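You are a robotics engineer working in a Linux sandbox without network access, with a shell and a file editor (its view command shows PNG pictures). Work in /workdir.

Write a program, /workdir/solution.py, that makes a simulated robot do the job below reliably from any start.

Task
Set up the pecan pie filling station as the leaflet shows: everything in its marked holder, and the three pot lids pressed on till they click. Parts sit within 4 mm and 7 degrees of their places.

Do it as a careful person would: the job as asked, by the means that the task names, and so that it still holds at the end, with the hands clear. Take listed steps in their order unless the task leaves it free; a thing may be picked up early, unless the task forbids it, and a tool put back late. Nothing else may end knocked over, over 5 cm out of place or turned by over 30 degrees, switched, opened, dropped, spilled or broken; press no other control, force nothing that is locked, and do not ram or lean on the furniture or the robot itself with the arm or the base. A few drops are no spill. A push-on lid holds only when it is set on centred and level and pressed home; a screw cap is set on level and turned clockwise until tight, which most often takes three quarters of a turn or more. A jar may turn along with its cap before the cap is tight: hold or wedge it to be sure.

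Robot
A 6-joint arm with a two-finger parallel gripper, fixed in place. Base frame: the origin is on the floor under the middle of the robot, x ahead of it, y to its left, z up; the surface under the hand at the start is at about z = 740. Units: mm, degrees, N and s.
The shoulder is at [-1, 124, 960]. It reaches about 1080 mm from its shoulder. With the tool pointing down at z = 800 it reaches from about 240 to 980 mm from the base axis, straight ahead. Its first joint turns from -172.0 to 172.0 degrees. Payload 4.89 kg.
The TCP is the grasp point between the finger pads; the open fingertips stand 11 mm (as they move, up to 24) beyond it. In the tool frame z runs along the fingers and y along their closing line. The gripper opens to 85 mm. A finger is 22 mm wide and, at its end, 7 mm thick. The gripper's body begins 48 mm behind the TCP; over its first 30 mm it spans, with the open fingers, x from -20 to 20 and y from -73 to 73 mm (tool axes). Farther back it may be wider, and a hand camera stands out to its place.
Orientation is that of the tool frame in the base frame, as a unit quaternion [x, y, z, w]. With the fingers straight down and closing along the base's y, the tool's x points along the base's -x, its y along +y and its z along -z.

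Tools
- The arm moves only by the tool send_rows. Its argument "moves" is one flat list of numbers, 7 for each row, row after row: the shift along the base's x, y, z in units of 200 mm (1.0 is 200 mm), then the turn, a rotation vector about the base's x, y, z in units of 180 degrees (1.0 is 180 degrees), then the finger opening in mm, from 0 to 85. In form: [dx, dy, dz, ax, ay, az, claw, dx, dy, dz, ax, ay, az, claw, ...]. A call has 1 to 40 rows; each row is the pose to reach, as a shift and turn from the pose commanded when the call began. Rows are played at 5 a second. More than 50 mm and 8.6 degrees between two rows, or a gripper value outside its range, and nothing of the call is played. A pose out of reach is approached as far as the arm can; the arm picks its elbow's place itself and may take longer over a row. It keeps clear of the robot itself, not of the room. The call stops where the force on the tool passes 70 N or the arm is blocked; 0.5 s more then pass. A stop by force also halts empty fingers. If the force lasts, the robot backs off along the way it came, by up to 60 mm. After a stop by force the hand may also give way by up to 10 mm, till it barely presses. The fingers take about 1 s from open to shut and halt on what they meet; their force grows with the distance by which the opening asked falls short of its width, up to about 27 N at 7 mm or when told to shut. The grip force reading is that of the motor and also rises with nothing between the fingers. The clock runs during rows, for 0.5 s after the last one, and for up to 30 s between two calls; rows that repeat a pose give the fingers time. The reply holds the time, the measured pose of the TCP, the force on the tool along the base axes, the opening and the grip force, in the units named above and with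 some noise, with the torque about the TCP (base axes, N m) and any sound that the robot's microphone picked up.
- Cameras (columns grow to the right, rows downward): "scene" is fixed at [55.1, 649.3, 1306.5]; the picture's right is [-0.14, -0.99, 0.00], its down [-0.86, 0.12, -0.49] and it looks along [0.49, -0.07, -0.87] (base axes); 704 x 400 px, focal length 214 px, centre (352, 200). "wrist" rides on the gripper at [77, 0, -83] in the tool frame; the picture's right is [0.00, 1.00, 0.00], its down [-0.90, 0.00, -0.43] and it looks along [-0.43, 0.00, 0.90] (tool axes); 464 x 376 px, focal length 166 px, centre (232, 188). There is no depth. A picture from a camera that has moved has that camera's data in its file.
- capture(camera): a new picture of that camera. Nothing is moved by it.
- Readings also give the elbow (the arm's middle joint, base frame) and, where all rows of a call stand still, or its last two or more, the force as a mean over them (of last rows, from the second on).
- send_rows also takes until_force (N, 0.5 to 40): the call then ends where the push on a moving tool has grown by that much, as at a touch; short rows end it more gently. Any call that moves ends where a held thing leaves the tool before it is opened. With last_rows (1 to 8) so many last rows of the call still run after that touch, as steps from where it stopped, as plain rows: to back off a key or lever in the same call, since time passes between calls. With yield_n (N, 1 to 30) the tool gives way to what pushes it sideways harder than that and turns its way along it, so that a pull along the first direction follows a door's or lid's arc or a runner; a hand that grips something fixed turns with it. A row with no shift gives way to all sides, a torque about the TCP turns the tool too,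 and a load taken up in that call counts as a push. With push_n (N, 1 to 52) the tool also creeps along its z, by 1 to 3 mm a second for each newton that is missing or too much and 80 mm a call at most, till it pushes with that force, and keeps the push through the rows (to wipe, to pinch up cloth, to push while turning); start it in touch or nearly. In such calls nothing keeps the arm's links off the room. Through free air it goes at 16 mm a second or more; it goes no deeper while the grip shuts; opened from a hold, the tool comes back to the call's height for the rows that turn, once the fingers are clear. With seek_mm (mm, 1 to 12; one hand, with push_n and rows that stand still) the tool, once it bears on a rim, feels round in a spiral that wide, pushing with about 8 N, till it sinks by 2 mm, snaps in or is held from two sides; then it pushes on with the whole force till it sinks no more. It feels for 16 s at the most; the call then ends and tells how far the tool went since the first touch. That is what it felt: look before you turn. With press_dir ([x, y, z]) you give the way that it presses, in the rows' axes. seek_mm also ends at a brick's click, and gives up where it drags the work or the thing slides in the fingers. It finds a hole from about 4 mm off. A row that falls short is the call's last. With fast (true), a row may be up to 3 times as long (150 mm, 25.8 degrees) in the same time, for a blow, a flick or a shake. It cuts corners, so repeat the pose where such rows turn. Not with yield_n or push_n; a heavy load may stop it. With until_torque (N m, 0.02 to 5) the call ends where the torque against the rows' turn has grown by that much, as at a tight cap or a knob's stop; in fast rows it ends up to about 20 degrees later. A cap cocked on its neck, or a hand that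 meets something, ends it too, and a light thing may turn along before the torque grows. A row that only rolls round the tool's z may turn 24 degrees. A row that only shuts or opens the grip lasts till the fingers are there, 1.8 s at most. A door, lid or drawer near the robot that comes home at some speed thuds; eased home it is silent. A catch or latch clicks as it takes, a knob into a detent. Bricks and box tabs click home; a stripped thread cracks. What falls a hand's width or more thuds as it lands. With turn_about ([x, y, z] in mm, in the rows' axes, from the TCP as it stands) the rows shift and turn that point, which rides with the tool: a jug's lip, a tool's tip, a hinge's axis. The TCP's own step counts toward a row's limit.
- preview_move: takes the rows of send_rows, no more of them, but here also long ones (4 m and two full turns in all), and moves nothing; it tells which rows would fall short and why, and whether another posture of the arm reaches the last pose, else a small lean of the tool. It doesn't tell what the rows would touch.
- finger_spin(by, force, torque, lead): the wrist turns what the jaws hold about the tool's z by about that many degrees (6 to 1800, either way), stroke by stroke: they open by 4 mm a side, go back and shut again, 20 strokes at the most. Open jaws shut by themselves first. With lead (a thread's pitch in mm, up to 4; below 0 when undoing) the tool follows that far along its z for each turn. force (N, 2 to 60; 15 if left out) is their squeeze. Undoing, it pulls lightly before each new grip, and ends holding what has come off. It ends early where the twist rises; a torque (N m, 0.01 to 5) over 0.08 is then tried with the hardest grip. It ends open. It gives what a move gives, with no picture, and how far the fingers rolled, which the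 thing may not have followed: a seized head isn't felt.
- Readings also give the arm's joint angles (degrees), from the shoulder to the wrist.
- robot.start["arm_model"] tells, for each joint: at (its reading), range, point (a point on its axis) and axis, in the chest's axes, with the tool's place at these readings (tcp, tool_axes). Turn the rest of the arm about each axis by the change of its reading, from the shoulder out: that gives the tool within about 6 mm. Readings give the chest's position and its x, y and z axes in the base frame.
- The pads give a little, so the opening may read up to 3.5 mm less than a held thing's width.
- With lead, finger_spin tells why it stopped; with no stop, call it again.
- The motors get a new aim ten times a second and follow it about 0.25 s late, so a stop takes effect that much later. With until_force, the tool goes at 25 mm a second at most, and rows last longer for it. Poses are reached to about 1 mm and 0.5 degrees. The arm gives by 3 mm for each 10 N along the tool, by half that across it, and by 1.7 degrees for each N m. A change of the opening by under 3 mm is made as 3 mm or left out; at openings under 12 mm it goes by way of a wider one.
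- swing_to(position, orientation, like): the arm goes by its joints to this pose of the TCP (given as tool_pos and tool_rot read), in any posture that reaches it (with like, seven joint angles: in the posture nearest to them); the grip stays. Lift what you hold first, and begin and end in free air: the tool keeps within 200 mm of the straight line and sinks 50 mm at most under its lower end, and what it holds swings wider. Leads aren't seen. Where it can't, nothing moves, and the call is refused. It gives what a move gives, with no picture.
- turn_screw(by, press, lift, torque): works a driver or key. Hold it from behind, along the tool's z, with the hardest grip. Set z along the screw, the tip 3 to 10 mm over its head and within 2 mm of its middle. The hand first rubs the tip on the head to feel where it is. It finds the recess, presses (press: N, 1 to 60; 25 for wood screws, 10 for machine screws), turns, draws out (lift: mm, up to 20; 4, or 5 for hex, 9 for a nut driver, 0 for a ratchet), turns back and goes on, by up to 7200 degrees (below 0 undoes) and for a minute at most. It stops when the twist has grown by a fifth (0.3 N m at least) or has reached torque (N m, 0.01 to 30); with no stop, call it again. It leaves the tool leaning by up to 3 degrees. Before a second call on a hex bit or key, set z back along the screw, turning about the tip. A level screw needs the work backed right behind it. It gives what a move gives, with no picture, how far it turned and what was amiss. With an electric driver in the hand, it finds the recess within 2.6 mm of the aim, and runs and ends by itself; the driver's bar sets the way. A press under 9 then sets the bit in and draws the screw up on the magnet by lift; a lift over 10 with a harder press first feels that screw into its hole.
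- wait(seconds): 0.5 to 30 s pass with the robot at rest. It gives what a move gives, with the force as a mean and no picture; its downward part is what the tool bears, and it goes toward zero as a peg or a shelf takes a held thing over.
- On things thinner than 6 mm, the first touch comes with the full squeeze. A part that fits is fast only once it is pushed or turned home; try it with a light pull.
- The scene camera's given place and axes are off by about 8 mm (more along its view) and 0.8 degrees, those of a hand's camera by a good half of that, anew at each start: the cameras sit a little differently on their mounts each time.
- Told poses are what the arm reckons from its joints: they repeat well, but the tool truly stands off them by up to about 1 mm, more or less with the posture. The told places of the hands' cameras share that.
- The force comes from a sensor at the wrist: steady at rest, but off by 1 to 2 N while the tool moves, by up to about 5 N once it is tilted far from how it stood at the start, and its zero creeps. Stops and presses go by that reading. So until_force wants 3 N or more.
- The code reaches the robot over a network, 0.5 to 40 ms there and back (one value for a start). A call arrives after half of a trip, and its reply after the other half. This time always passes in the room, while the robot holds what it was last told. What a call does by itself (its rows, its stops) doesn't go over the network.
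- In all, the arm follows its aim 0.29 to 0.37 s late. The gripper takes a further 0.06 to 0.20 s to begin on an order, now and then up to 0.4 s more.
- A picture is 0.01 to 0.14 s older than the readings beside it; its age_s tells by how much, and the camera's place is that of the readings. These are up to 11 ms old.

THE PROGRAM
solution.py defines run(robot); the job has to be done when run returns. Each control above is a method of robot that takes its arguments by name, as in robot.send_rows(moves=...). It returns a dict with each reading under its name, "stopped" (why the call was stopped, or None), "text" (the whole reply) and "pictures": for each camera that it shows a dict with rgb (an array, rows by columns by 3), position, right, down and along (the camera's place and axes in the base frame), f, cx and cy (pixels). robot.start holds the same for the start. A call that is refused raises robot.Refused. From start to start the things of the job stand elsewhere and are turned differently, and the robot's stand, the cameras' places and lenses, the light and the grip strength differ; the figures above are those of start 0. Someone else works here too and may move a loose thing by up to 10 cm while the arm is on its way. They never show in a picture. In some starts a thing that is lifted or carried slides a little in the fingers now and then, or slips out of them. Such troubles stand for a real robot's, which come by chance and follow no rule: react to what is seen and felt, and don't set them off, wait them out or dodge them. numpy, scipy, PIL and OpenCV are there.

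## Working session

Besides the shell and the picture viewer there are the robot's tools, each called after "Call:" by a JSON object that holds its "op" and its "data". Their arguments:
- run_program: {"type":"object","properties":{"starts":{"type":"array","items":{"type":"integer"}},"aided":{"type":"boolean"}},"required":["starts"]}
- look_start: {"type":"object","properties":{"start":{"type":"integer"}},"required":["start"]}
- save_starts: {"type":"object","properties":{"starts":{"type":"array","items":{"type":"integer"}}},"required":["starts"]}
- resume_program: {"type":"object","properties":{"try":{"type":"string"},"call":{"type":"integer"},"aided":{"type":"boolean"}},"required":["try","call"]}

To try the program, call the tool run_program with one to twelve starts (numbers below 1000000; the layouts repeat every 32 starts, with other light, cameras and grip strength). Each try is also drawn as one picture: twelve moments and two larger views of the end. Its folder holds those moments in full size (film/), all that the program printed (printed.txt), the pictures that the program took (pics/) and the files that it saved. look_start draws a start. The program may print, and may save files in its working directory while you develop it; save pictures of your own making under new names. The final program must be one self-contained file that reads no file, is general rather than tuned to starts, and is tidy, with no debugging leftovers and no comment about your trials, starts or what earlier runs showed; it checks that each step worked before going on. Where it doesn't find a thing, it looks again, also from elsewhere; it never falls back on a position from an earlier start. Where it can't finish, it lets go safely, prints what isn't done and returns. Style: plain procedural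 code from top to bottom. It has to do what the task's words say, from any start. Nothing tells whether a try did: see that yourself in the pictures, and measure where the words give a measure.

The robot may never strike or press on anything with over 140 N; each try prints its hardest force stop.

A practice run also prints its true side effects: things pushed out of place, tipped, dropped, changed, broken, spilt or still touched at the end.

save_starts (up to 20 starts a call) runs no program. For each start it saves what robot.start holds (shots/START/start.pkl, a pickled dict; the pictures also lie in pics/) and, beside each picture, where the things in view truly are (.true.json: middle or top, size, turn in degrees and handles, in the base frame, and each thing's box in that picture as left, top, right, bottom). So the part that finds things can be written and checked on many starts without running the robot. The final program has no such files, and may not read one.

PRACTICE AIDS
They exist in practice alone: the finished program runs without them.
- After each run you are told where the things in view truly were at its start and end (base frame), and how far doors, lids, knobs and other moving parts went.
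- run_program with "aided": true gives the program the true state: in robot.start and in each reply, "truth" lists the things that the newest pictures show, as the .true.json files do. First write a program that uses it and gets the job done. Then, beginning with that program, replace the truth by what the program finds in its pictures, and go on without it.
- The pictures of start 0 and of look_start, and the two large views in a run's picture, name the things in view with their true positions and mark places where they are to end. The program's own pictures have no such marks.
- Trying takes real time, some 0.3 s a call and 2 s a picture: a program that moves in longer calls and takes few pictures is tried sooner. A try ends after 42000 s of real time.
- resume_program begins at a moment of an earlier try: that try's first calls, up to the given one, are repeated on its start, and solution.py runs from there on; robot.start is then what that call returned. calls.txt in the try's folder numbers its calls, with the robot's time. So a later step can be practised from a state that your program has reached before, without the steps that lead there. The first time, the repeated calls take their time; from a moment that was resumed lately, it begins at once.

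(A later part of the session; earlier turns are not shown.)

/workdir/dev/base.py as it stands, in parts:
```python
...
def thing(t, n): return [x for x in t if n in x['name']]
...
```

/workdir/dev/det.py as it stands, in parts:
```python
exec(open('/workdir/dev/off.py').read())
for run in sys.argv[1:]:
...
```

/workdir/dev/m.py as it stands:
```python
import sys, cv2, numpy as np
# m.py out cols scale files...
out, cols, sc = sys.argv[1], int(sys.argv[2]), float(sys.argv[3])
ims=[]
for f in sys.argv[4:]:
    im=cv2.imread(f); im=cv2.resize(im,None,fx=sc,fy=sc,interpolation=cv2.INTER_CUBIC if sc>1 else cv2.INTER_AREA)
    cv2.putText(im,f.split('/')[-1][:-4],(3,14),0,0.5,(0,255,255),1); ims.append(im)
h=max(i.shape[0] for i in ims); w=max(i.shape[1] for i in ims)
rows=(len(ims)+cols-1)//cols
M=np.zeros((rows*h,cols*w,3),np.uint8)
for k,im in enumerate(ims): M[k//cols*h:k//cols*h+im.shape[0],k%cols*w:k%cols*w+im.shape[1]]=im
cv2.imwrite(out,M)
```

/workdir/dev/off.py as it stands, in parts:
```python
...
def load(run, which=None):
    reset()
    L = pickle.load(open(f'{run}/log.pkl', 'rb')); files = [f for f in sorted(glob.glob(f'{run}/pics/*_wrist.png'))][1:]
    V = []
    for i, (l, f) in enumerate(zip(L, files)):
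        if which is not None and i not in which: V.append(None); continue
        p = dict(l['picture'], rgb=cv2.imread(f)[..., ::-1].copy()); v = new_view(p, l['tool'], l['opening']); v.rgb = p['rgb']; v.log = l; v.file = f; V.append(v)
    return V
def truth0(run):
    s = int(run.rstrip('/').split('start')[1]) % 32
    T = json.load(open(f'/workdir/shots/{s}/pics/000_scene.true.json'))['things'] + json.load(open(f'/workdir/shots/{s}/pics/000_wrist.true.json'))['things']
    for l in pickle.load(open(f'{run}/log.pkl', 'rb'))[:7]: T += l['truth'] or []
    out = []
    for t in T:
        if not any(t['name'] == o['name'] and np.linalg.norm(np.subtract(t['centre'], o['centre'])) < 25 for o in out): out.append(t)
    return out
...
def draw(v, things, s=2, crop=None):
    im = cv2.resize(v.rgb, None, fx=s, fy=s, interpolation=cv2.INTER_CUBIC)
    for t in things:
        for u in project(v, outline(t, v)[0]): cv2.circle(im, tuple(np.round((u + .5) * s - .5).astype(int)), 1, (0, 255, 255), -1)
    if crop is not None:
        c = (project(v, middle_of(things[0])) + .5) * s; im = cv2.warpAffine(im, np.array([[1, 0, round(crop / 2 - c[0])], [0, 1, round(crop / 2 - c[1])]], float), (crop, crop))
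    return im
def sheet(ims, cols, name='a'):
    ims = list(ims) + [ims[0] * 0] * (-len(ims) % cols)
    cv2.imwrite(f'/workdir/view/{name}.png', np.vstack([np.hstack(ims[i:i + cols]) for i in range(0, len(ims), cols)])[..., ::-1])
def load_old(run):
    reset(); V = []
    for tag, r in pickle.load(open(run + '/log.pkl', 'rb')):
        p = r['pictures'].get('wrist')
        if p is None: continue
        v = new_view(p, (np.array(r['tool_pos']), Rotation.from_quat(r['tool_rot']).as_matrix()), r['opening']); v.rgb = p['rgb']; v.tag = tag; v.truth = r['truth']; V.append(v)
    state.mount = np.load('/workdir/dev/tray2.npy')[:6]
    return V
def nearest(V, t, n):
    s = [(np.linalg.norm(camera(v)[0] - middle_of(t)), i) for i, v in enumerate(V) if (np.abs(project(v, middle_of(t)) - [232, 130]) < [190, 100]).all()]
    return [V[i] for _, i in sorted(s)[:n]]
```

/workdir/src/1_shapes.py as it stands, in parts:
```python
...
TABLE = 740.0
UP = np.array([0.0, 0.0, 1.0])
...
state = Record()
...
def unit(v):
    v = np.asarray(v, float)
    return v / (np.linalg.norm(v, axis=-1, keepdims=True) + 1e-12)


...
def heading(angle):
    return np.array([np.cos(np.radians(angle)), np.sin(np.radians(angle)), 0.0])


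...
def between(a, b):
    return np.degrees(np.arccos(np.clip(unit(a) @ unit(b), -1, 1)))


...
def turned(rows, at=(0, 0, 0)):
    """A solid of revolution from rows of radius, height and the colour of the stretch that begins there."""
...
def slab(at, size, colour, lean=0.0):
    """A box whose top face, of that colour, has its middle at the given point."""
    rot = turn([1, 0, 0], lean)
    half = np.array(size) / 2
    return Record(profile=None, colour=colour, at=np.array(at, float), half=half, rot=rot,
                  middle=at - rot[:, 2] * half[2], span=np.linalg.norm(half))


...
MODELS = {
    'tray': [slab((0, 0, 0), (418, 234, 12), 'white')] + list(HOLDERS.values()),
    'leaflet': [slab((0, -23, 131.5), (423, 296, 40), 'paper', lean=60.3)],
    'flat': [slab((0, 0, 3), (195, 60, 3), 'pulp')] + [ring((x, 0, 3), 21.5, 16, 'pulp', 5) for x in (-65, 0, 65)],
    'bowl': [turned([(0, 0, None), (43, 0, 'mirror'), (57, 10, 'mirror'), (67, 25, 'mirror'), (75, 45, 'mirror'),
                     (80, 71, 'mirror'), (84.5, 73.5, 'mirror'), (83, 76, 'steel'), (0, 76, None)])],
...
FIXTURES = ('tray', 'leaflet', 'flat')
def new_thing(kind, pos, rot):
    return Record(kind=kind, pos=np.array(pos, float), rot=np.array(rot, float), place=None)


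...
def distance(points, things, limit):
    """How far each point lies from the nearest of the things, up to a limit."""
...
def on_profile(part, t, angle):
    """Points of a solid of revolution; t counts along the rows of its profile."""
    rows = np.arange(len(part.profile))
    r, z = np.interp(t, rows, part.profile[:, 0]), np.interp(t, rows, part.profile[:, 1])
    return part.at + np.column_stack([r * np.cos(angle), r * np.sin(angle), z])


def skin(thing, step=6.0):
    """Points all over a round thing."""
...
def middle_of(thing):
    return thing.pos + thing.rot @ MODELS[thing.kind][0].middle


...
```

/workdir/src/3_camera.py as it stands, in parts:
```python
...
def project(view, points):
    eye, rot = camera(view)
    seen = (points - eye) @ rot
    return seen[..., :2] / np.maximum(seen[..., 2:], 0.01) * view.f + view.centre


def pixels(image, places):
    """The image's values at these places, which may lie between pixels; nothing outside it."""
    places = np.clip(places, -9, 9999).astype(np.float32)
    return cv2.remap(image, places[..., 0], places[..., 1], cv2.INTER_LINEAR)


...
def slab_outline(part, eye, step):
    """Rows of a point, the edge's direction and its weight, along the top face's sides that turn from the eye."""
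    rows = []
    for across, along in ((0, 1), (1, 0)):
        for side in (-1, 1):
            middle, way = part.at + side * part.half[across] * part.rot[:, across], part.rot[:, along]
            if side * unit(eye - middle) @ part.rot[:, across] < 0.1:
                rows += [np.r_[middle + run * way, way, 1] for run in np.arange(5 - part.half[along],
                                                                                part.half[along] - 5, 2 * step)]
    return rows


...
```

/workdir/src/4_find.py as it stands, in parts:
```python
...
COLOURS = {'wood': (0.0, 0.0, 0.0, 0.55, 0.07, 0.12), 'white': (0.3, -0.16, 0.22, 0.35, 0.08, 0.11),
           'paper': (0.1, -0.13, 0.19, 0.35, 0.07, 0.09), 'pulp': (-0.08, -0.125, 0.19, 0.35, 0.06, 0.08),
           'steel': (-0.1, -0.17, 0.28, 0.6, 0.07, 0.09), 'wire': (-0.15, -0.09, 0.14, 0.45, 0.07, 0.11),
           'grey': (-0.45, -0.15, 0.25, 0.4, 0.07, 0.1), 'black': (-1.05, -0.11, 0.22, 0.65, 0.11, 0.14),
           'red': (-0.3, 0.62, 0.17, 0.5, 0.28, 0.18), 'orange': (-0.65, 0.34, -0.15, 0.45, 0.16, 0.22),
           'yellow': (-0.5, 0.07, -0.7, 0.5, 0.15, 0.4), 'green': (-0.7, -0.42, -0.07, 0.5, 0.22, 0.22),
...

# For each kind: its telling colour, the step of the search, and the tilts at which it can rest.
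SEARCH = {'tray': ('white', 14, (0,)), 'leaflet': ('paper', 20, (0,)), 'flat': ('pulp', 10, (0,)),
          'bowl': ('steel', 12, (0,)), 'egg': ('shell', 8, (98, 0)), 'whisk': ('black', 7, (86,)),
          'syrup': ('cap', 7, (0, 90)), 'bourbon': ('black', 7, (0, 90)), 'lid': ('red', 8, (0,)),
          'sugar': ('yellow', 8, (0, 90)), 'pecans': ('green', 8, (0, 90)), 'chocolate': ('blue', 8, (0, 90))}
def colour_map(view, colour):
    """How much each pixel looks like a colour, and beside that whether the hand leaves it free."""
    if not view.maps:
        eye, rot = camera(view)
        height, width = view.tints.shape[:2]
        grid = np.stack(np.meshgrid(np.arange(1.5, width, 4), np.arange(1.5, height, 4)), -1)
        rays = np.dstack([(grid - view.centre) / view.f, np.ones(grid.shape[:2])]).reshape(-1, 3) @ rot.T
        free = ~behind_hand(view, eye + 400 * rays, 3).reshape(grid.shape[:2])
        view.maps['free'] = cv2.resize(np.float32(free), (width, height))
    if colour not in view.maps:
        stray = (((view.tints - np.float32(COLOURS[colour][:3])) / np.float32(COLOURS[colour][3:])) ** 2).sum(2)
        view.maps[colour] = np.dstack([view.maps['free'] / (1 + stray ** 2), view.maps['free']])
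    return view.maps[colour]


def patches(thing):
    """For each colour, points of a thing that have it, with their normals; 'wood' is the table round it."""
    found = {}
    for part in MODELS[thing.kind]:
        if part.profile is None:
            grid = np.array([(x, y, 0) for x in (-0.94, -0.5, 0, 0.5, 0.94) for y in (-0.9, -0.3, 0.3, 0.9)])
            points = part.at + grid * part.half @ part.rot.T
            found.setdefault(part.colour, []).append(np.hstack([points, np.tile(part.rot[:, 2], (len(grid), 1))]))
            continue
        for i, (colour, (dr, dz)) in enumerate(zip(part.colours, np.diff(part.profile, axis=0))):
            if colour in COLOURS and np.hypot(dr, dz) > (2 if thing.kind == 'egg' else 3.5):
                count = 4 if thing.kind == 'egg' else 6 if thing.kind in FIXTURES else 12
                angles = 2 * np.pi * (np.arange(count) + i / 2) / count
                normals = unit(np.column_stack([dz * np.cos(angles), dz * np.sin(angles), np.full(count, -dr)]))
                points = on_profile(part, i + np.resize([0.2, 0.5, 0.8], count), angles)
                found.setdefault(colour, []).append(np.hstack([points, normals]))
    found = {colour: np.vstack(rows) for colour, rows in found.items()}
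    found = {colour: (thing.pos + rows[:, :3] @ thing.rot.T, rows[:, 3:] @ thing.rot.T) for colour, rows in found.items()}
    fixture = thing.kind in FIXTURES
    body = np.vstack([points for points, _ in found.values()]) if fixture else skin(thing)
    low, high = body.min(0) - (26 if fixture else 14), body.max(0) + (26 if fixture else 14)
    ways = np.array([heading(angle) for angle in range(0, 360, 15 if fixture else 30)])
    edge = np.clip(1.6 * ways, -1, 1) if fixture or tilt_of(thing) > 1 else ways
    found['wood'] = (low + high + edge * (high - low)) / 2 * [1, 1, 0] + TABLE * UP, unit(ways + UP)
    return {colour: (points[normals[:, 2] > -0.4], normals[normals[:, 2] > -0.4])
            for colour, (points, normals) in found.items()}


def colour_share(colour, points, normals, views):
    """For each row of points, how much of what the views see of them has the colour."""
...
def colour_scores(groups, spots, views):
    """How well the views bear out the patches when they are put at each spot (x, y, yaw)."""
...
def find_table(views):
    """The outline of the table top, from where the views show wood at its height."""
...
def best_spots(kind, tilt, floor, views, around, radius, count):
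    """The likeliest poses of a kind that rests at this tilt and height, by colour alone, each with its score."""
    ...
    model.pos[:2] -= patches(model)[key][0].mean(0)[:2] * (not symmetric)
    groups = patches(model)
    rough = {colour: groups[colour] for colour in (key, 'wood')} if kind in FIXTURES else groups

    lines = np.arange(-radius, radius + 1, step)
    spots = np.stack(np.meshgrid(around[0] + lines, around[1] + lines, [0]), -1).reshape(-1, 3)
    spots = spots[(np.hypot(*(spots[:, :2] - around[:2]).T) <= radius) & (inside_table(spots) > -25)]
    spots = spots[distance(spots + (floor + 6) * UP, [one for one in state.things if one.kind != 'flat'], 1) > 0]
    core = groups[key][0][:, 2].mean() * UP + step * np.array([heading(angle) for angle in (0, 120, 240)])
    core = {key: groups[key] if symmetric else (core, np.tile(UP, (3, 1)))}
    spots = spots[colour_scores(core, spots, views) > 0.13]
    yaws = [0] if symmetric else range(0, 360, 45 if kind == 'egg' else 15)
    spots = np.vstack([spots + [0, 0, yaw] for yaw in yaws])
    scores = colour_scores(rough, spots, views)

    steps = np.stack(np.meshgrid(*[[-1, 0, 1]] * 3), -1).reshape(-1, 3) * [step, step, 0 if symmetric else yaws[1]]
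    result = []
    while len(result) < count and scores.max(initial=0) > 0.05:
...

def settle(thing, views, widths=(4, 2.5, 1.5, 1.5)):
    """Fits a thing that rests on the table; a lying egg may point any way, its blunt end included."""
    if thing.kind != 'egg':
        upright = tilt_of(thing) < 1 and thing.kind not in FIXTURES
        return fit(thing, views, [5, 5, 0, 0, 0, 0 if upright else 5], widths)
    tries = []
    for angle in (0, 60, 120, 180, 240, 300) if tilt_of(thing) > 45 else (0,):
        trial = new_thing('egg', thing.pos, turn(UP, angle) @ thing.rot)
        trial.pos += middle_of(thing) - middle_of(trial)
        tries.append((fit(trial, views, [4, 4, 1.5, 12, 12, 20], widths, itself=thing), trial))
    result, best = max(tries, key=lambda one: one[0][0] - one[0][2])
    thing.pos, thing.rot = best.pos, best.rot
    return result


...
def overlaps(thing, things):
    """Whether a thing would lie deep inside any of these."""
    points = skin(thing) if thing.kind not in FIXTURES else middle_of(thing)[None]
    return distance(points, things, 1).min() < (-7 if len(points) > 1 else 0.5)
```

```bash
cd /workdir && python3 dev/m.py view/a.png 4 1 runs/011_start4/pics/0{03,13,16,18}_wrist.png runs/011_start1/pics/0{03,13,16,18}_wrist.png runs/011_start6/pics/0{16,18}_wrist.png runs/011_start9/pics/0{16,18}_wrist.png; ls runs/011_start4/pics | tr '\n' ' '
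```

```text
000_scene.json 000_scene.png 000_wrist.json 000_wrist.png 003_wrist.json 003_wrist.png 006_wrist.json 006_wrist.png 008_wrist.json 008_wrist.png 011_wrist.json 011_wrist.png 013_wrist.json 013_wrist.png 016_wrist.json 016_wrist.png 018_wrist.json 018_wrist.png 
```

View /workdir/view/a.png

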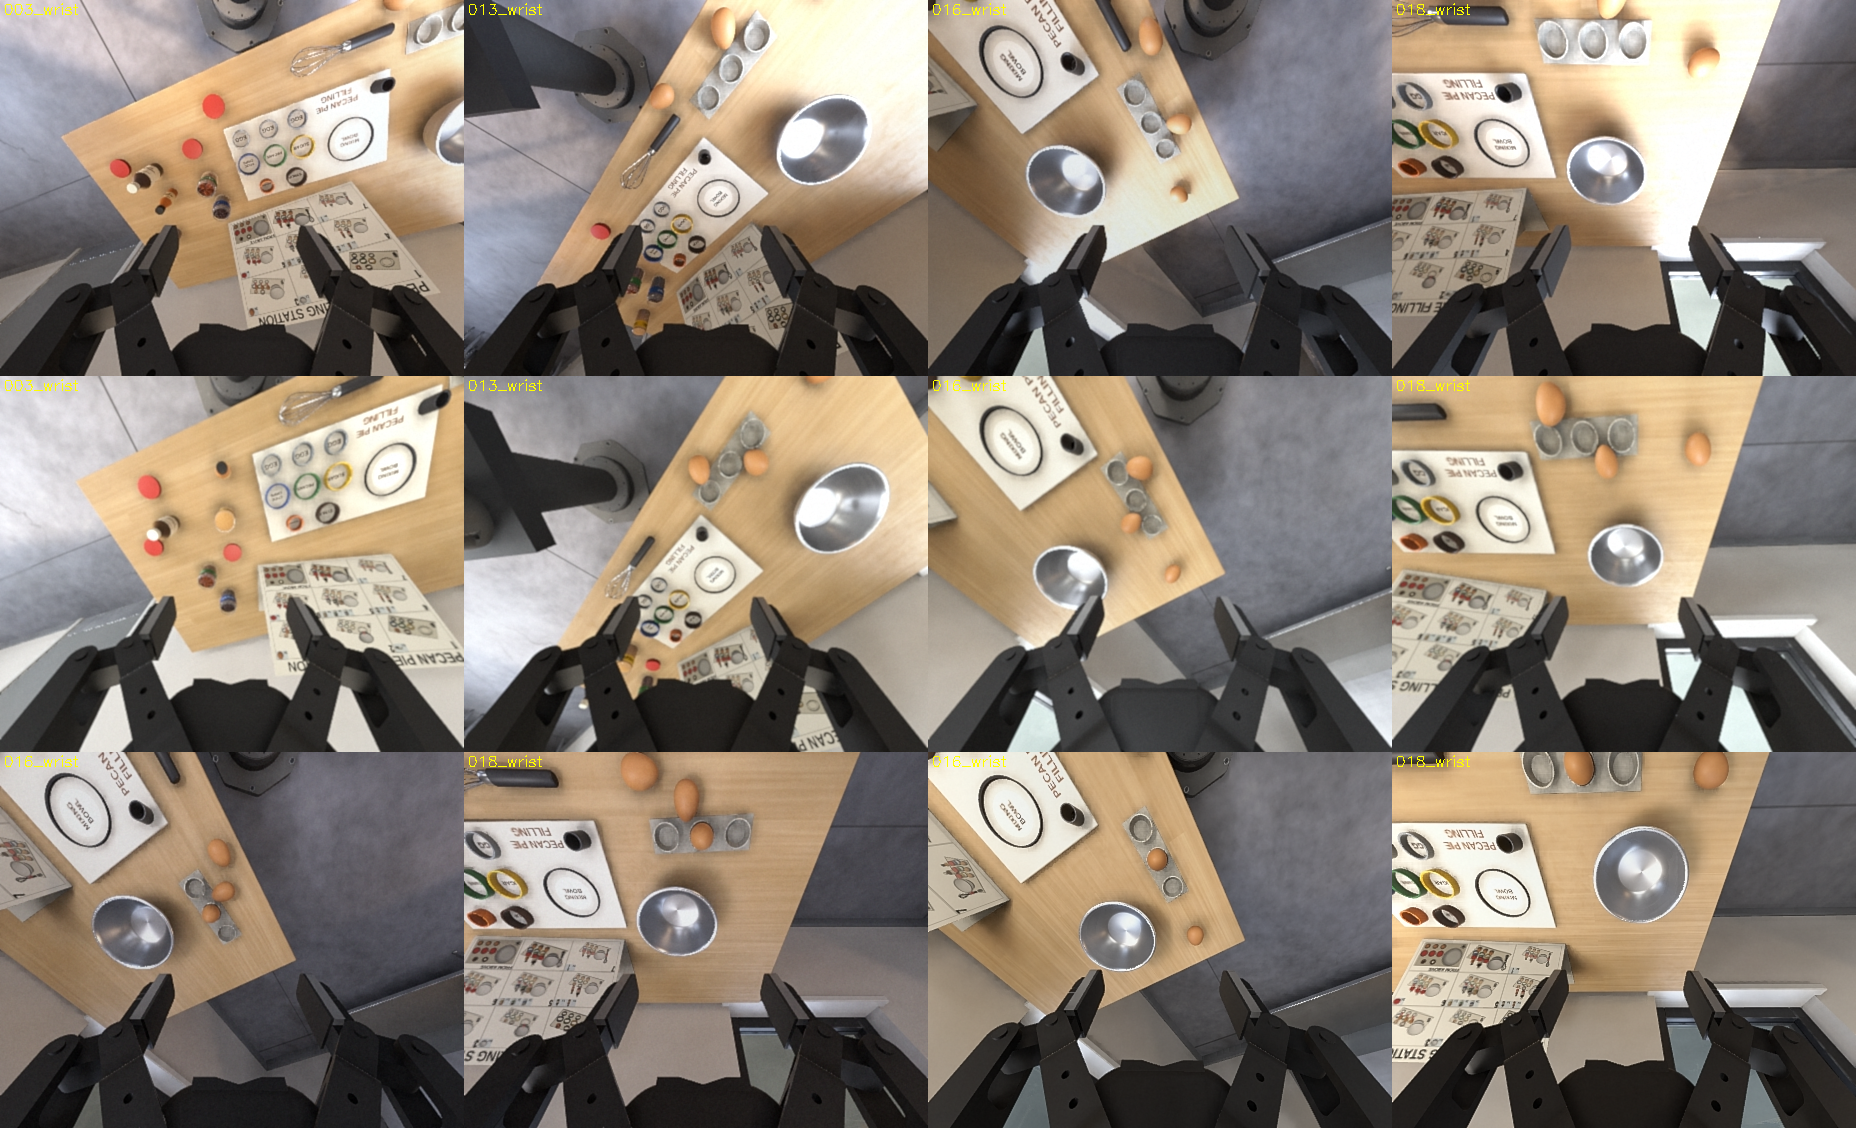

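```bash
cd /workdir && python3 - <<'EOF'
s = open('/workdir/src/4_find.py').read()
s = s.replace("""        stray = (((view.tints - np.float32(COLOURS[colour][:3])) / np.float32(COLOURS[colour][3:])) ** 2).sum(2)
        view.maps[colour] = np.dstack([view.maps['free'] / (1 + stray ** 2), view.maps['free']])
""", """        shades = np.float32([COLOURS[colour]] + SUNLIT.get(colour, []))
        stray = np.min([(((view.tints - shade[:3]) / shade[3:]) ** 2).sum(2) for shade in shades], axis=0)
        view.maps[colour] = np.dstack([view.maps['free'] / (1 + stray ** 2), view.maps['free']])
""")
s = s.replace("""
# For each kind: its telling""", """SUNLIT = {'wood': [(0.27, -0.1, 0.05, 0.2, 0.1, 0.12), (0.45, -0.19, 0.22, 0.12, 0.08, 0.15)],
          'shell': [(0.12, 0.09, -0.1, 0.15, 0.07, 0.12)], 'red': [(0.0, 0.36, 0.22, 0.3, 0.17, 0.13)]}

# For each kind: its telling""")
s = s.replace("""                points = on_profile(part, i + np.resize([0.2, 0.5, 0.8], count), angles)
""", """                inset = min(0.3, 4 / np.hypot(dr, dz))
                points = on_profile(part, i + np.resize([inset, 1 - inset, inset, 0.5], count), angles)
""").replace("else 12\n", "else 24 if thing.kind == 'bowl' else 12\n")
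s = s.replace("""    core = groups[key][0][:, 2].mean() * UP + step * np.array([heading(angle) for angle in (0, 120, 240)])
    core = {key: groups[key] if symmetric else (core, np.tile(UP, (3, 1)))}""", """    core = np.array([heading(angle) for angle in range(0, 360, 90)]) * (30 if kind in FIXTURES else step)
    core = {key: groups[key] if symmetric else (core + groups[key][0][:, 2].mean() * UP, 0 * core + UP)}""")
s = s.replace("""    points = skin(thing) if thing.kind not in FIXTURES else middle_of(thing)[None]
    return distance(points, things, 1).min() < (-7 if len(points) > 1 else 0.5)""", """    if thing.kind in FIXTURES:
        points = patches(thing)[SEARCH[thing.kind][0]][0]
        return distance(points, [one for one in things if one.kind in FIXTURES], 20).min() < 8
    return distance(skin(thing), things, 1).min() < -7""")
s = s.replace("        if part.profile is None:\n            grid", "        if part.profile is None:\n            if not part.colour:\n                continue\n            grid")
s = s.replace("widths=(4, 2.5, 1.5, 1.5)):\n    \"\"\"Fits a thing that rests", "widths=(4, 3, 2, 1.5, 1.5)):\n    \"\"\"Fits a thing that rests")
open('/workdir/src/4_find.py', 'w').write(s)
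s = open('/workdir/src/1_shapes.py').read()
s = s.replace("'paper', lean=60.3)],", "'paper', lean=60.3), slab((0, 10, 12), (423, 180, 12), None)],")
open('/workdir/src/1_shapes.py', 'w').write(s)
s = open('/workdir/src/3_camera.py').read()
s = s.replace("if side * unit(eye - middle) @", "if part.colour and side * unit(eye - middle) @")
open('/workdir/src/3_camera.py', 'w').write(s)
EOF
(python3 dev/det.py runs/011_start{0,1,2,3,4,5} > /tmp/a.txt 2>&1 & python3 dev/det.py runs/011_start{6,7,8,9,10,11} > /tmp/b.txt 2>&1; wait); cat /tmp/a.txt /tmp/b.txt
```

```text
011_start0 20s tray 0.38 (0.04); area 90; leaf 0.91 (0.32); bowl 0.34[!6mm 0d] (0.08); lid 0.91 0.89 0.88; choc 0.28 (0.02); peca 0.48; suga 0.48 (0.05); syru 0.60 (0.09); bour 0.46 (0.03); whis 0.53 (0.18); flat 0.43 (0.08); egg 0.84 0.79 0.78 (0.73); 
011_start1 19s tray 0.20[!11mm 0d] (0.03); area 96; leaf 0.93? (0.48); bowl 0.32[!9mm 0d] (0.09); lid 0.77 0.76 0.74 (0.37); choc 0.29; peca 0.39; suga 0.33; syru 0.51 (0.04); bour 0.33 (0.03); whis 0.46 (0.14); flat MISSING (0.06); egg 0.83 0.78 0.75 (0.61); 
runs/011_start2 tray MISSING (0.05); 
011_start3 19s tray 0.31; area 97; leaf 0.86 (0.18); bowl 0.33[!5mm 0d] (0.09); lid 0.91 0.86 0.84 (0.72); choc 0.28 (0.01); peca 0.35; suga 0.41; syru 0.49 (0.04); bour 0.38 (0.04); whis 0.39 (0.14); flat 0.49 (0.16); egg 0.89 0.84 0.76[!1mm 10d] (0.63); 
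011_start4 23s tray 0.21[!10mm 0d]; area 117; leaf 0.68? (0.37); bowl 0.12[!1032mm 0d] (0.09); lid 0.88 0.81 0.78 (0.77); choc 0.33; peca 0.28; suga 0.54 (0.01); syru 0.55 (0.03); bour 0.34 (0.02); whis 0.36 (0.12); flat MISSING (0.08); egg 0.40 0.30 0.20[!12mm 126d] (0.08); 
011_start5 20s tray 0.28[!9mm 0d]; area 91; leaf 0.89 (0.23); bowl 0.36 (0.07); lid 0.91 0.87 0.86 (0.81); choc 0.38 (0.01); peca 0.37; suga 0.42; syru 0.61 (0.07); bour 0.38 (0.02); whis 0.45 (0.16); flat 0.44 (0.15); egg 0.81 0.80 0.75; 
011_start6 19s tray 0.34 (0.03); area 91; leaf 0.81? (0.22); bowl 0.41 (0.08); lid 0.95 0.91 0.90 (0.88); choc 0.32; peca 0.40; suga 0.35; syru 0.52 (0.03); bour 0.37 (0.01); whis 0.54 (0.17); flat MISSING (0.09); egg 0.91 0.86 0.80 (0.70); 
011_start7 19s tray 0.39 (0.05); area 88; leaf 0.90? (0.50); bowl 0.13[!1045mm 0d] (0.12); lid 0.95 0.92 0.89 (0.86); choc 0.41; peca 0.33; suga 0.50; syru 0.60 (0.06); bour 0.56 (0.02); whis 0.53 (0.18); flat 0.52 (0.25); egg 0.83 0.73 0.72 (0.72); 
011_start8 20s tray 0.36; area 92; leaf 0.95? (0.34); bowl 0.43 (0.10); lid 0.89 0.88 0.85; choc 0.48; peca 0.40; suga 0.36; syru 0.54 (0.07); bour 0.40 (0.05); whis 0.53 (0.06); flat 0.40 (0.09); egg 0.73 0.61 0.60 (0.54); 
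011_start9 19s tray 0.37 (0.03); area 91; leaf 0.83 (0.30); bowl 0.34[!4mm 0d] (0.07); lid 0.92 0.88 0.84 (0.84); choc 0.28 (0.02); peca 0.35; suga 0.42 (0.00); syru 0.69 (0.05); bour 0.30 (0.01); whis 0.46 (0.16); flat 0.19[!13mm 0d] (0.09); egg 0.87 0.86 0.79 (0.66); 
011_start10 21s tray 0.18 (0.04); area 94; leaf 0.82? (0.26); bowl 0.50 (0.07); lid 0.91 0.89 0.86 (0.75); choc 0.55; peca 0.41; suga 0.46 (0.05); syru 0.65 (0.06); bour 0.54 (0.03); whis 0.48 (0.18); flat 0.42 (0.09); egg 0.79 0.72 0.67 (0.62); 
011_start11 18s tray 0.37 (0.04); area 93; leaf 0.87? (0.16); bowl 0.46 (0.06); lid 0.89 0.89 0.86; choc 0.37; peca 0.35; suga 0.39; syru 0.57 (0.09); bour 0.37 (0.02); whis 0.54 (0.17); flat 0.42 (0.09); egg 0.80 0.80 0.77 (0.67); 
```

```bash
cd /workdir && cat > dev/det2.py <<'EOF'
exec(open('/workdir/dev/off.py').read())
ims = []
for run, kinds in [a.split(':') for a in sys.argv[1:]]:
    run = glob.glob(f'runs/01[1-9]_start{run}')[0]
    V = load(run)[:7]; state.tool = V[0].tool
    state.mount, G = pickle.load(open(run + '/gt.pkl', 'rb')); G = [new_thing(*g) for g in G]
    for k in kinds.split(','):
        W = V[:1] if k == 'tray' else V; state.table = find_table(W)
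        if k == 'tray': state.mount = state.mount * 0
        g = [g for g in G if g.kind == k][0]; P = patches(g); state.things = [x for x in G if x.kind not in (k, 'egg')] if k != 'tray' else []
        print(run, k, 'true', colour_scores(P, np.zeros((1, 3)), W), {c: colour_share(c, P[c][0][None], P[c][1][None], W).round(2)[0].item() for c in P})
        for i, (sc, t) in enumerate(best_spots(k, SEARCH[k][2][0], g.pos[2] if k == 'tray' else TABLE, W, G[0].pos, 750, 4)):
            d = middle_of(t) - middle_of(g); r = settle(t, W); print('   ', round(sc, 2), d[:2].round(), np.round(r, 2), (middle_of(t) - middle_of(g))[:2].round(), round(between(t.rot[:, 0], g.rot[:, 0])))
            if i == 0: ims += [draw(v, [g, t], 2, 300) for v in (nearest(W, g, 3) + W * 3)[:3]]
sheet(ims, 6)
EOF
python3 dev/det2.py 2:tray 0:bowl 1:bowl,flat 4:bowl,flat 7:bowl 6:flat
```

```text
runs/011_start2 tray true [0.13] {'white': 0.76, 'black': 0.24, 'grey': 0.18, 'brown': 0.22, 'orange': 0.08, 'yellow': 0.05, 'green': 0.05, 'blue': 0.06, 'wood': 0.69}
    0.42 [-11.   0.] [  0.88 638.47   0.27] [-9.  2.] 0
    0.1 [-12.   3.] [  0.27 606.06   0.46] [-9.  1.] 180
    0.11 [203. 173.] [  0.31 475.35   0.49] [202. 170.] 176
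    0.11 [209. 188.] [  0.38 466.32   0.5 ] [208. 186.] 1
runs/011_start0 bowl true [0.62] {'steel': 0.74, 'wood': 0.74}
    0.73 [ 673. -787.] [  0.07 345.86   0.52] [ 678. -792.] 134
    0.71 [ 625. -837.] [  0.07 294.24   0.54] [ 628. -842.] 134
    0.7 [-5. -9.] [  0.5  637.92   0.51] [-2. -5.] 134
    0.7 [ 690. -773.] [  0.08 359.23   0.51] [ 694. -777.] 134
runs/011_start1 bowl true [0.73] {'steel': 0.84, 'wood': 0.79}
    0.78 [ -4. -12.] [  0.41 470.48   0.55] [-1. -9.] 85
    0.66 [ 858. -316.] [  0.05 380.37   0.57] [ 852. -321.] 85
    0.65 [ 839. -696.] [  0.09 218.79   0.58] [ 835. -699.] 85
    0.65 [ 940. -406.] [  0.06 207.6    0.56] [ 935. -408.] 85
runs/011_start1 flat true [0.61] {'pulp': 0.74, 'wood': 0.71}
    0.72 [454. 544.] [  0.02 253.11   0.63] [447. 536.] 78
    0.7 [416. 535.] [  0.05 236.57   0.61] [411. 524.] 58
    0.68 [395. 528.] [  0.06 210.28   0.48] [388. 522.] 163
    0.67 [421. 493.] [  0.09 291.57   0.49] [409. 477.] 179
runs/011_start4 bowl true [0.47] {'steel': 0.67, 'wood': 0.56}
    0.69 [ 800. -652.] [  0.16 279.58   0.5 ] [ 802. -650.] 121
    0.68 [ 832. -619.] [  0.06 216.37   0.55] [ 830. -624.] 121
    0.67 [ 781. -671.] [  0.09 311.04   0.52] [ 782. -671.] 121
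    0.65 [ 922. -385.] [  0.1  183.39   0.57] [ 905. -393.] 121
runs/011_start4 flat true [0.28] {'pulp': 0.36, 'wood': 0.61}
    0.52 [1042. -134.] [  0.13 306.57   0.47] [1026. -145.] 178
    0.52 [1041.  -49.] [  0.06 328.56   0.55] [1029.  -53.] 87
    0.51 [1017.  -21.] [  0.06 333.46   0.54] [1002.  -25.] 79
    0.51 [1032. -119.] [  0.14 334.71   0.47] [1010. -128.] 177
runs/011_start7 bowl true [0.58] {'steel': 0.69, 'wood': 0.75}
    0.79 [ 784. -211.] [  0.06 312.38   0.53] [ 787. -207.] 117
    0.78 [ 798. -239.] [  0.06 344.1    0.49] [ 797. -241.] 117
    0.77 [ 741. -209.] [  0.15 361.26   0.52] [ 730. -221.] 117
    0.76 [ 744. -163.] [  0.05 243.64   0.59] [ 752. -153.] 117
runs/011_start6 flat true [0.54] {'pulp': 0.67, 'wood': 0.69}
    0.72 [ 986. -105.] [  0.13 396.57   0.43] [ 968. -119.] 177
    0.7 [1045. -165.] [  0.11 330.23   0.48] [1027. -177.] 178
    0.71 [1013. -133.] [  0.13 375.63   0.43] [ 994. -145.] 178
    0.68 [438.  61.] [  0.2  444.28   0.51] [439.  64.] 106
```

View /workdir/view/a.png

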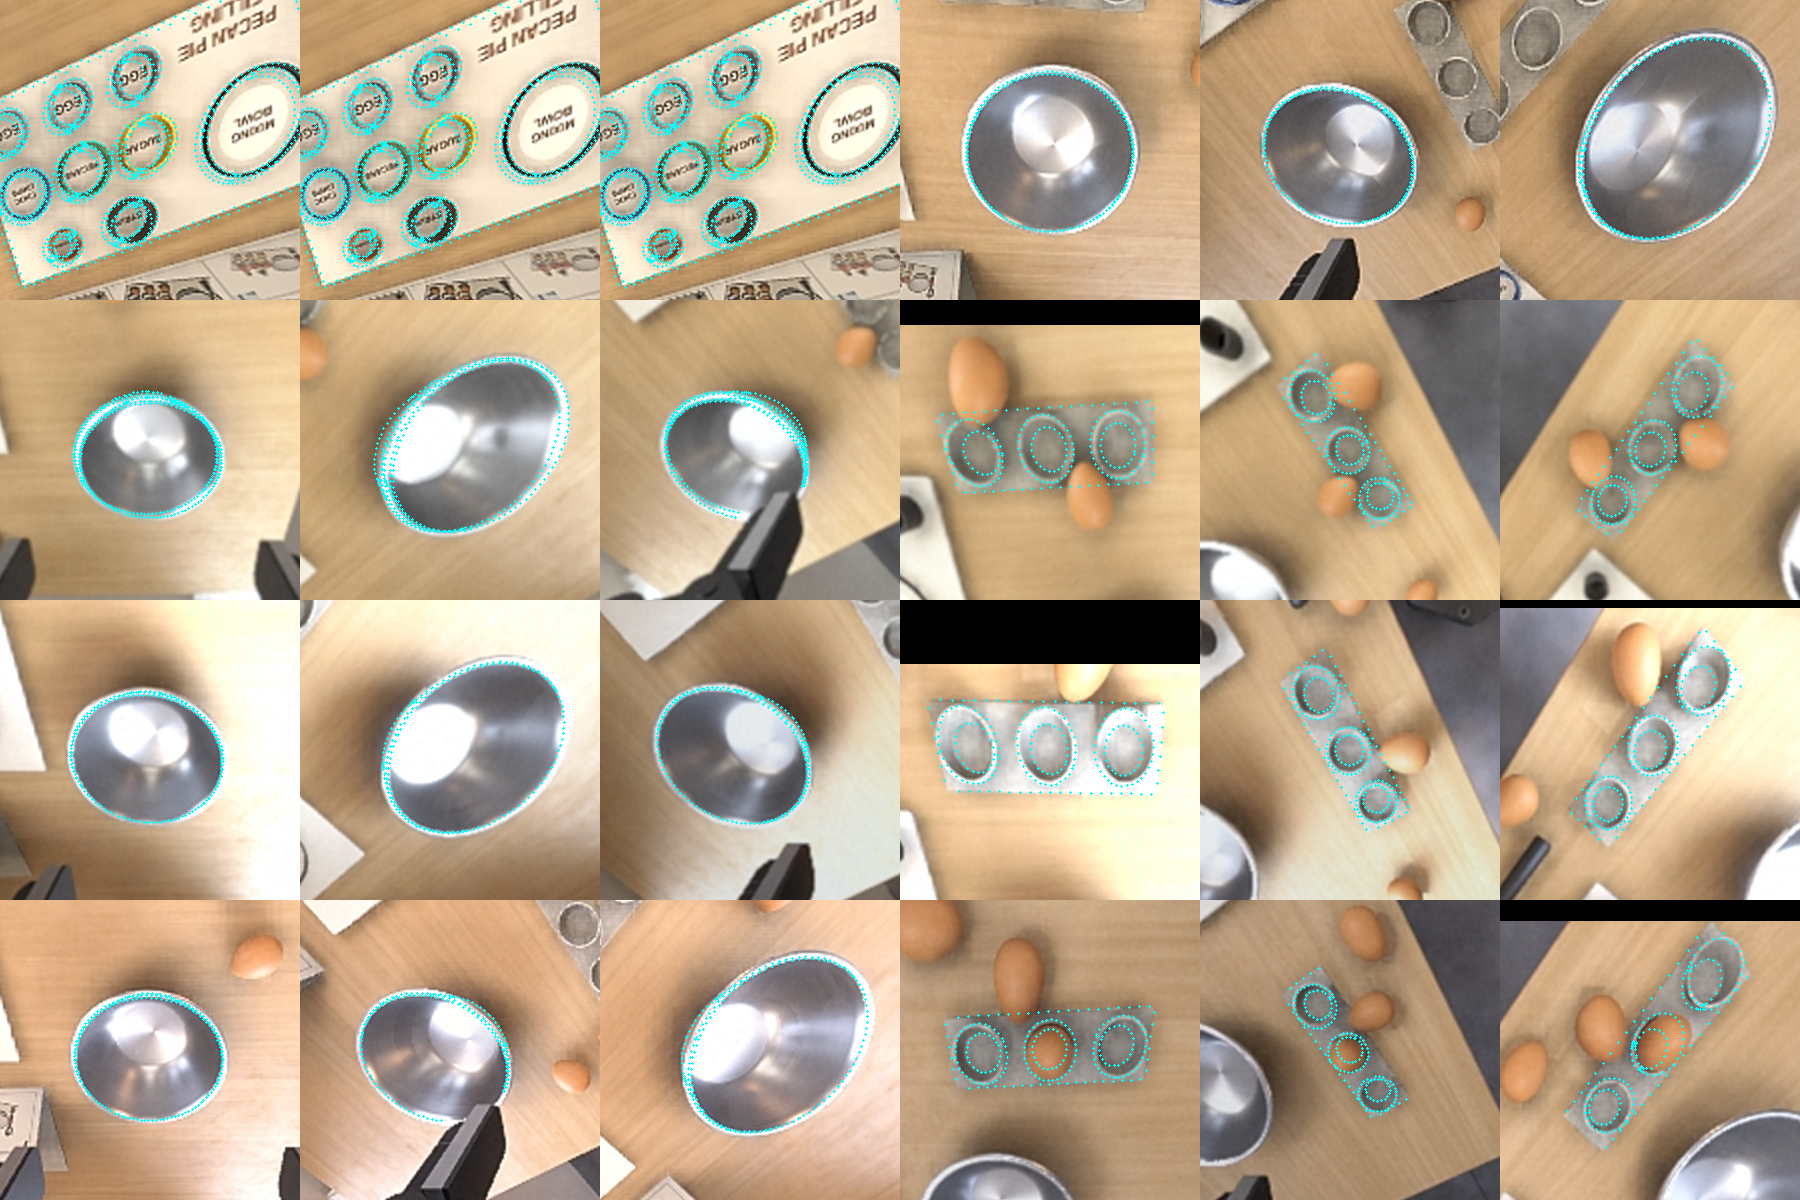

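```bash
cd /workdir && cat > dev/z.py <<'EOF'
exec(open('/workdir/dev/off.py').read())
V = load_old('runs/006_start20'); T = json.load(open('shots/20/pics/000_scene.true.json'))['things']; ims = []
t = [t for t in T if 'bowl' in t['name']][0]; th = new_thing('bowl', [t['centre'][0]-.4, t['centre'][1] + .5, TABLE], np.eye(3)); state.things = [th]; state.tool = V[0].tool
W = nearest(V, th, 6)
for v in W:
    im = []
    for z in (74, 76):
        a = np.arange(0, 6.28, .02); r = np.arange(70, 92, .2)
        P = th.pos + np.stack([np.outer(r, np.cos(a)), np.outer(r, np.sin(a)), np.full((len(r), len(a)), z)], -1)
        x = pixels(v.rgb, project(v, P)); x[[50, 75], ::4] = [255, 0, 255]; im.append(x)
    ims.append(np.vstack(im + [cv2.resize(draw(v, [th], 2, 380), (len(a), len(a)))]))
sheet(ims, 6)
EOF
python3 dev/z.py
```

```text
(no output)
```

View /workdir/view/a.png

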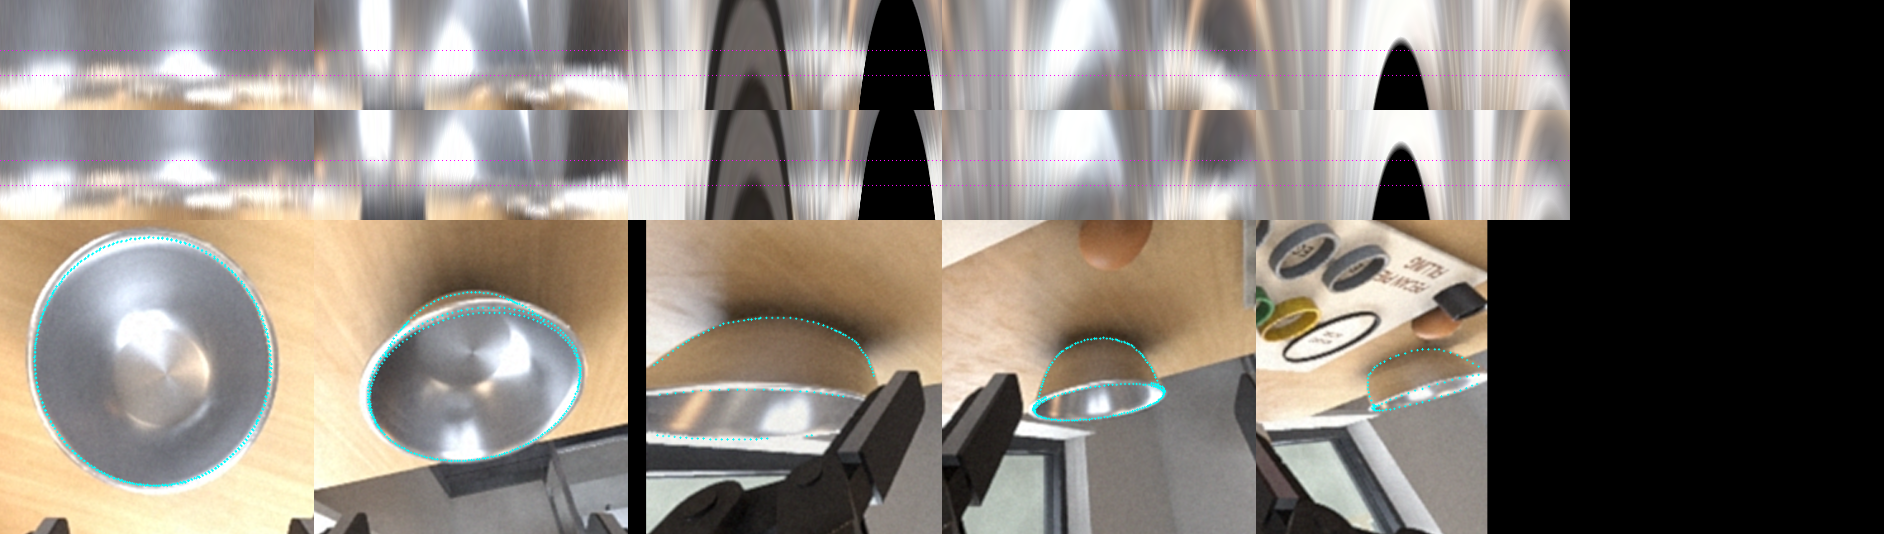

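```bash
cd /workdir && cat > dev/z.py <<'EOF'
exec(open('/workdir/dev/off.py').read())
D = []
for s in (0, 2, 3, 5, 8, 10):
    run = f'runs/011_start{s}'; V = load(run); m, G = pickle.load(open(run + '/gt.pkl', 'rb')); t = [t for t in truth0(run) if 'bowl' in t['name']][0]; tt = [t for t in truth0(run) if 'tray' in t['name']][0]
    D.append((V, m, np.r_[t['centre'][:2] + G[0][1][:2] - tt['centre'][:2], TABLE]))
state.things = []; state.tool = V[0].tool
def ev(ri, ro, z, zo):
    MODELS['bowl'] = [turned([(0, 0, None), (43, 0, 'mirror'), (57, 10, 'mirror'), (67, 25, 'mirror'), (75, 45, 'mirror'), (82, 70, 'mirror'), (ro, zo, 'mirror'), (ri, z, 'steel'), (0, z, None)])]
    o = []
    for V, state.mount, p in D:
        b = new_thing('bowl', p, np.eye(3)); o.append(fit(b, V, [3, 3, 0, 0, 0, 0], (2, 1.5))[0])
    return np.mean(o)
x = np.array([83.3, 89.3, 75, 73.5]); b = ev(*x)
for st in (1, 1, .5):
    for i in range(4):
        for d in (st, -st):
            y = x.copy(); y[i] += d; e = ev(*y)
            if e > b: x, b = y, e; break
    print(x, b)
EOF
python3 dev/z.py
```

```text
[83.3 90.3 75.  74.5] 0.749720785274082
[83.3 89.3 75.  75.5] 0.7703252927003871
[82.8 89.3 75.5 75.5] 0.779439257534665
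```

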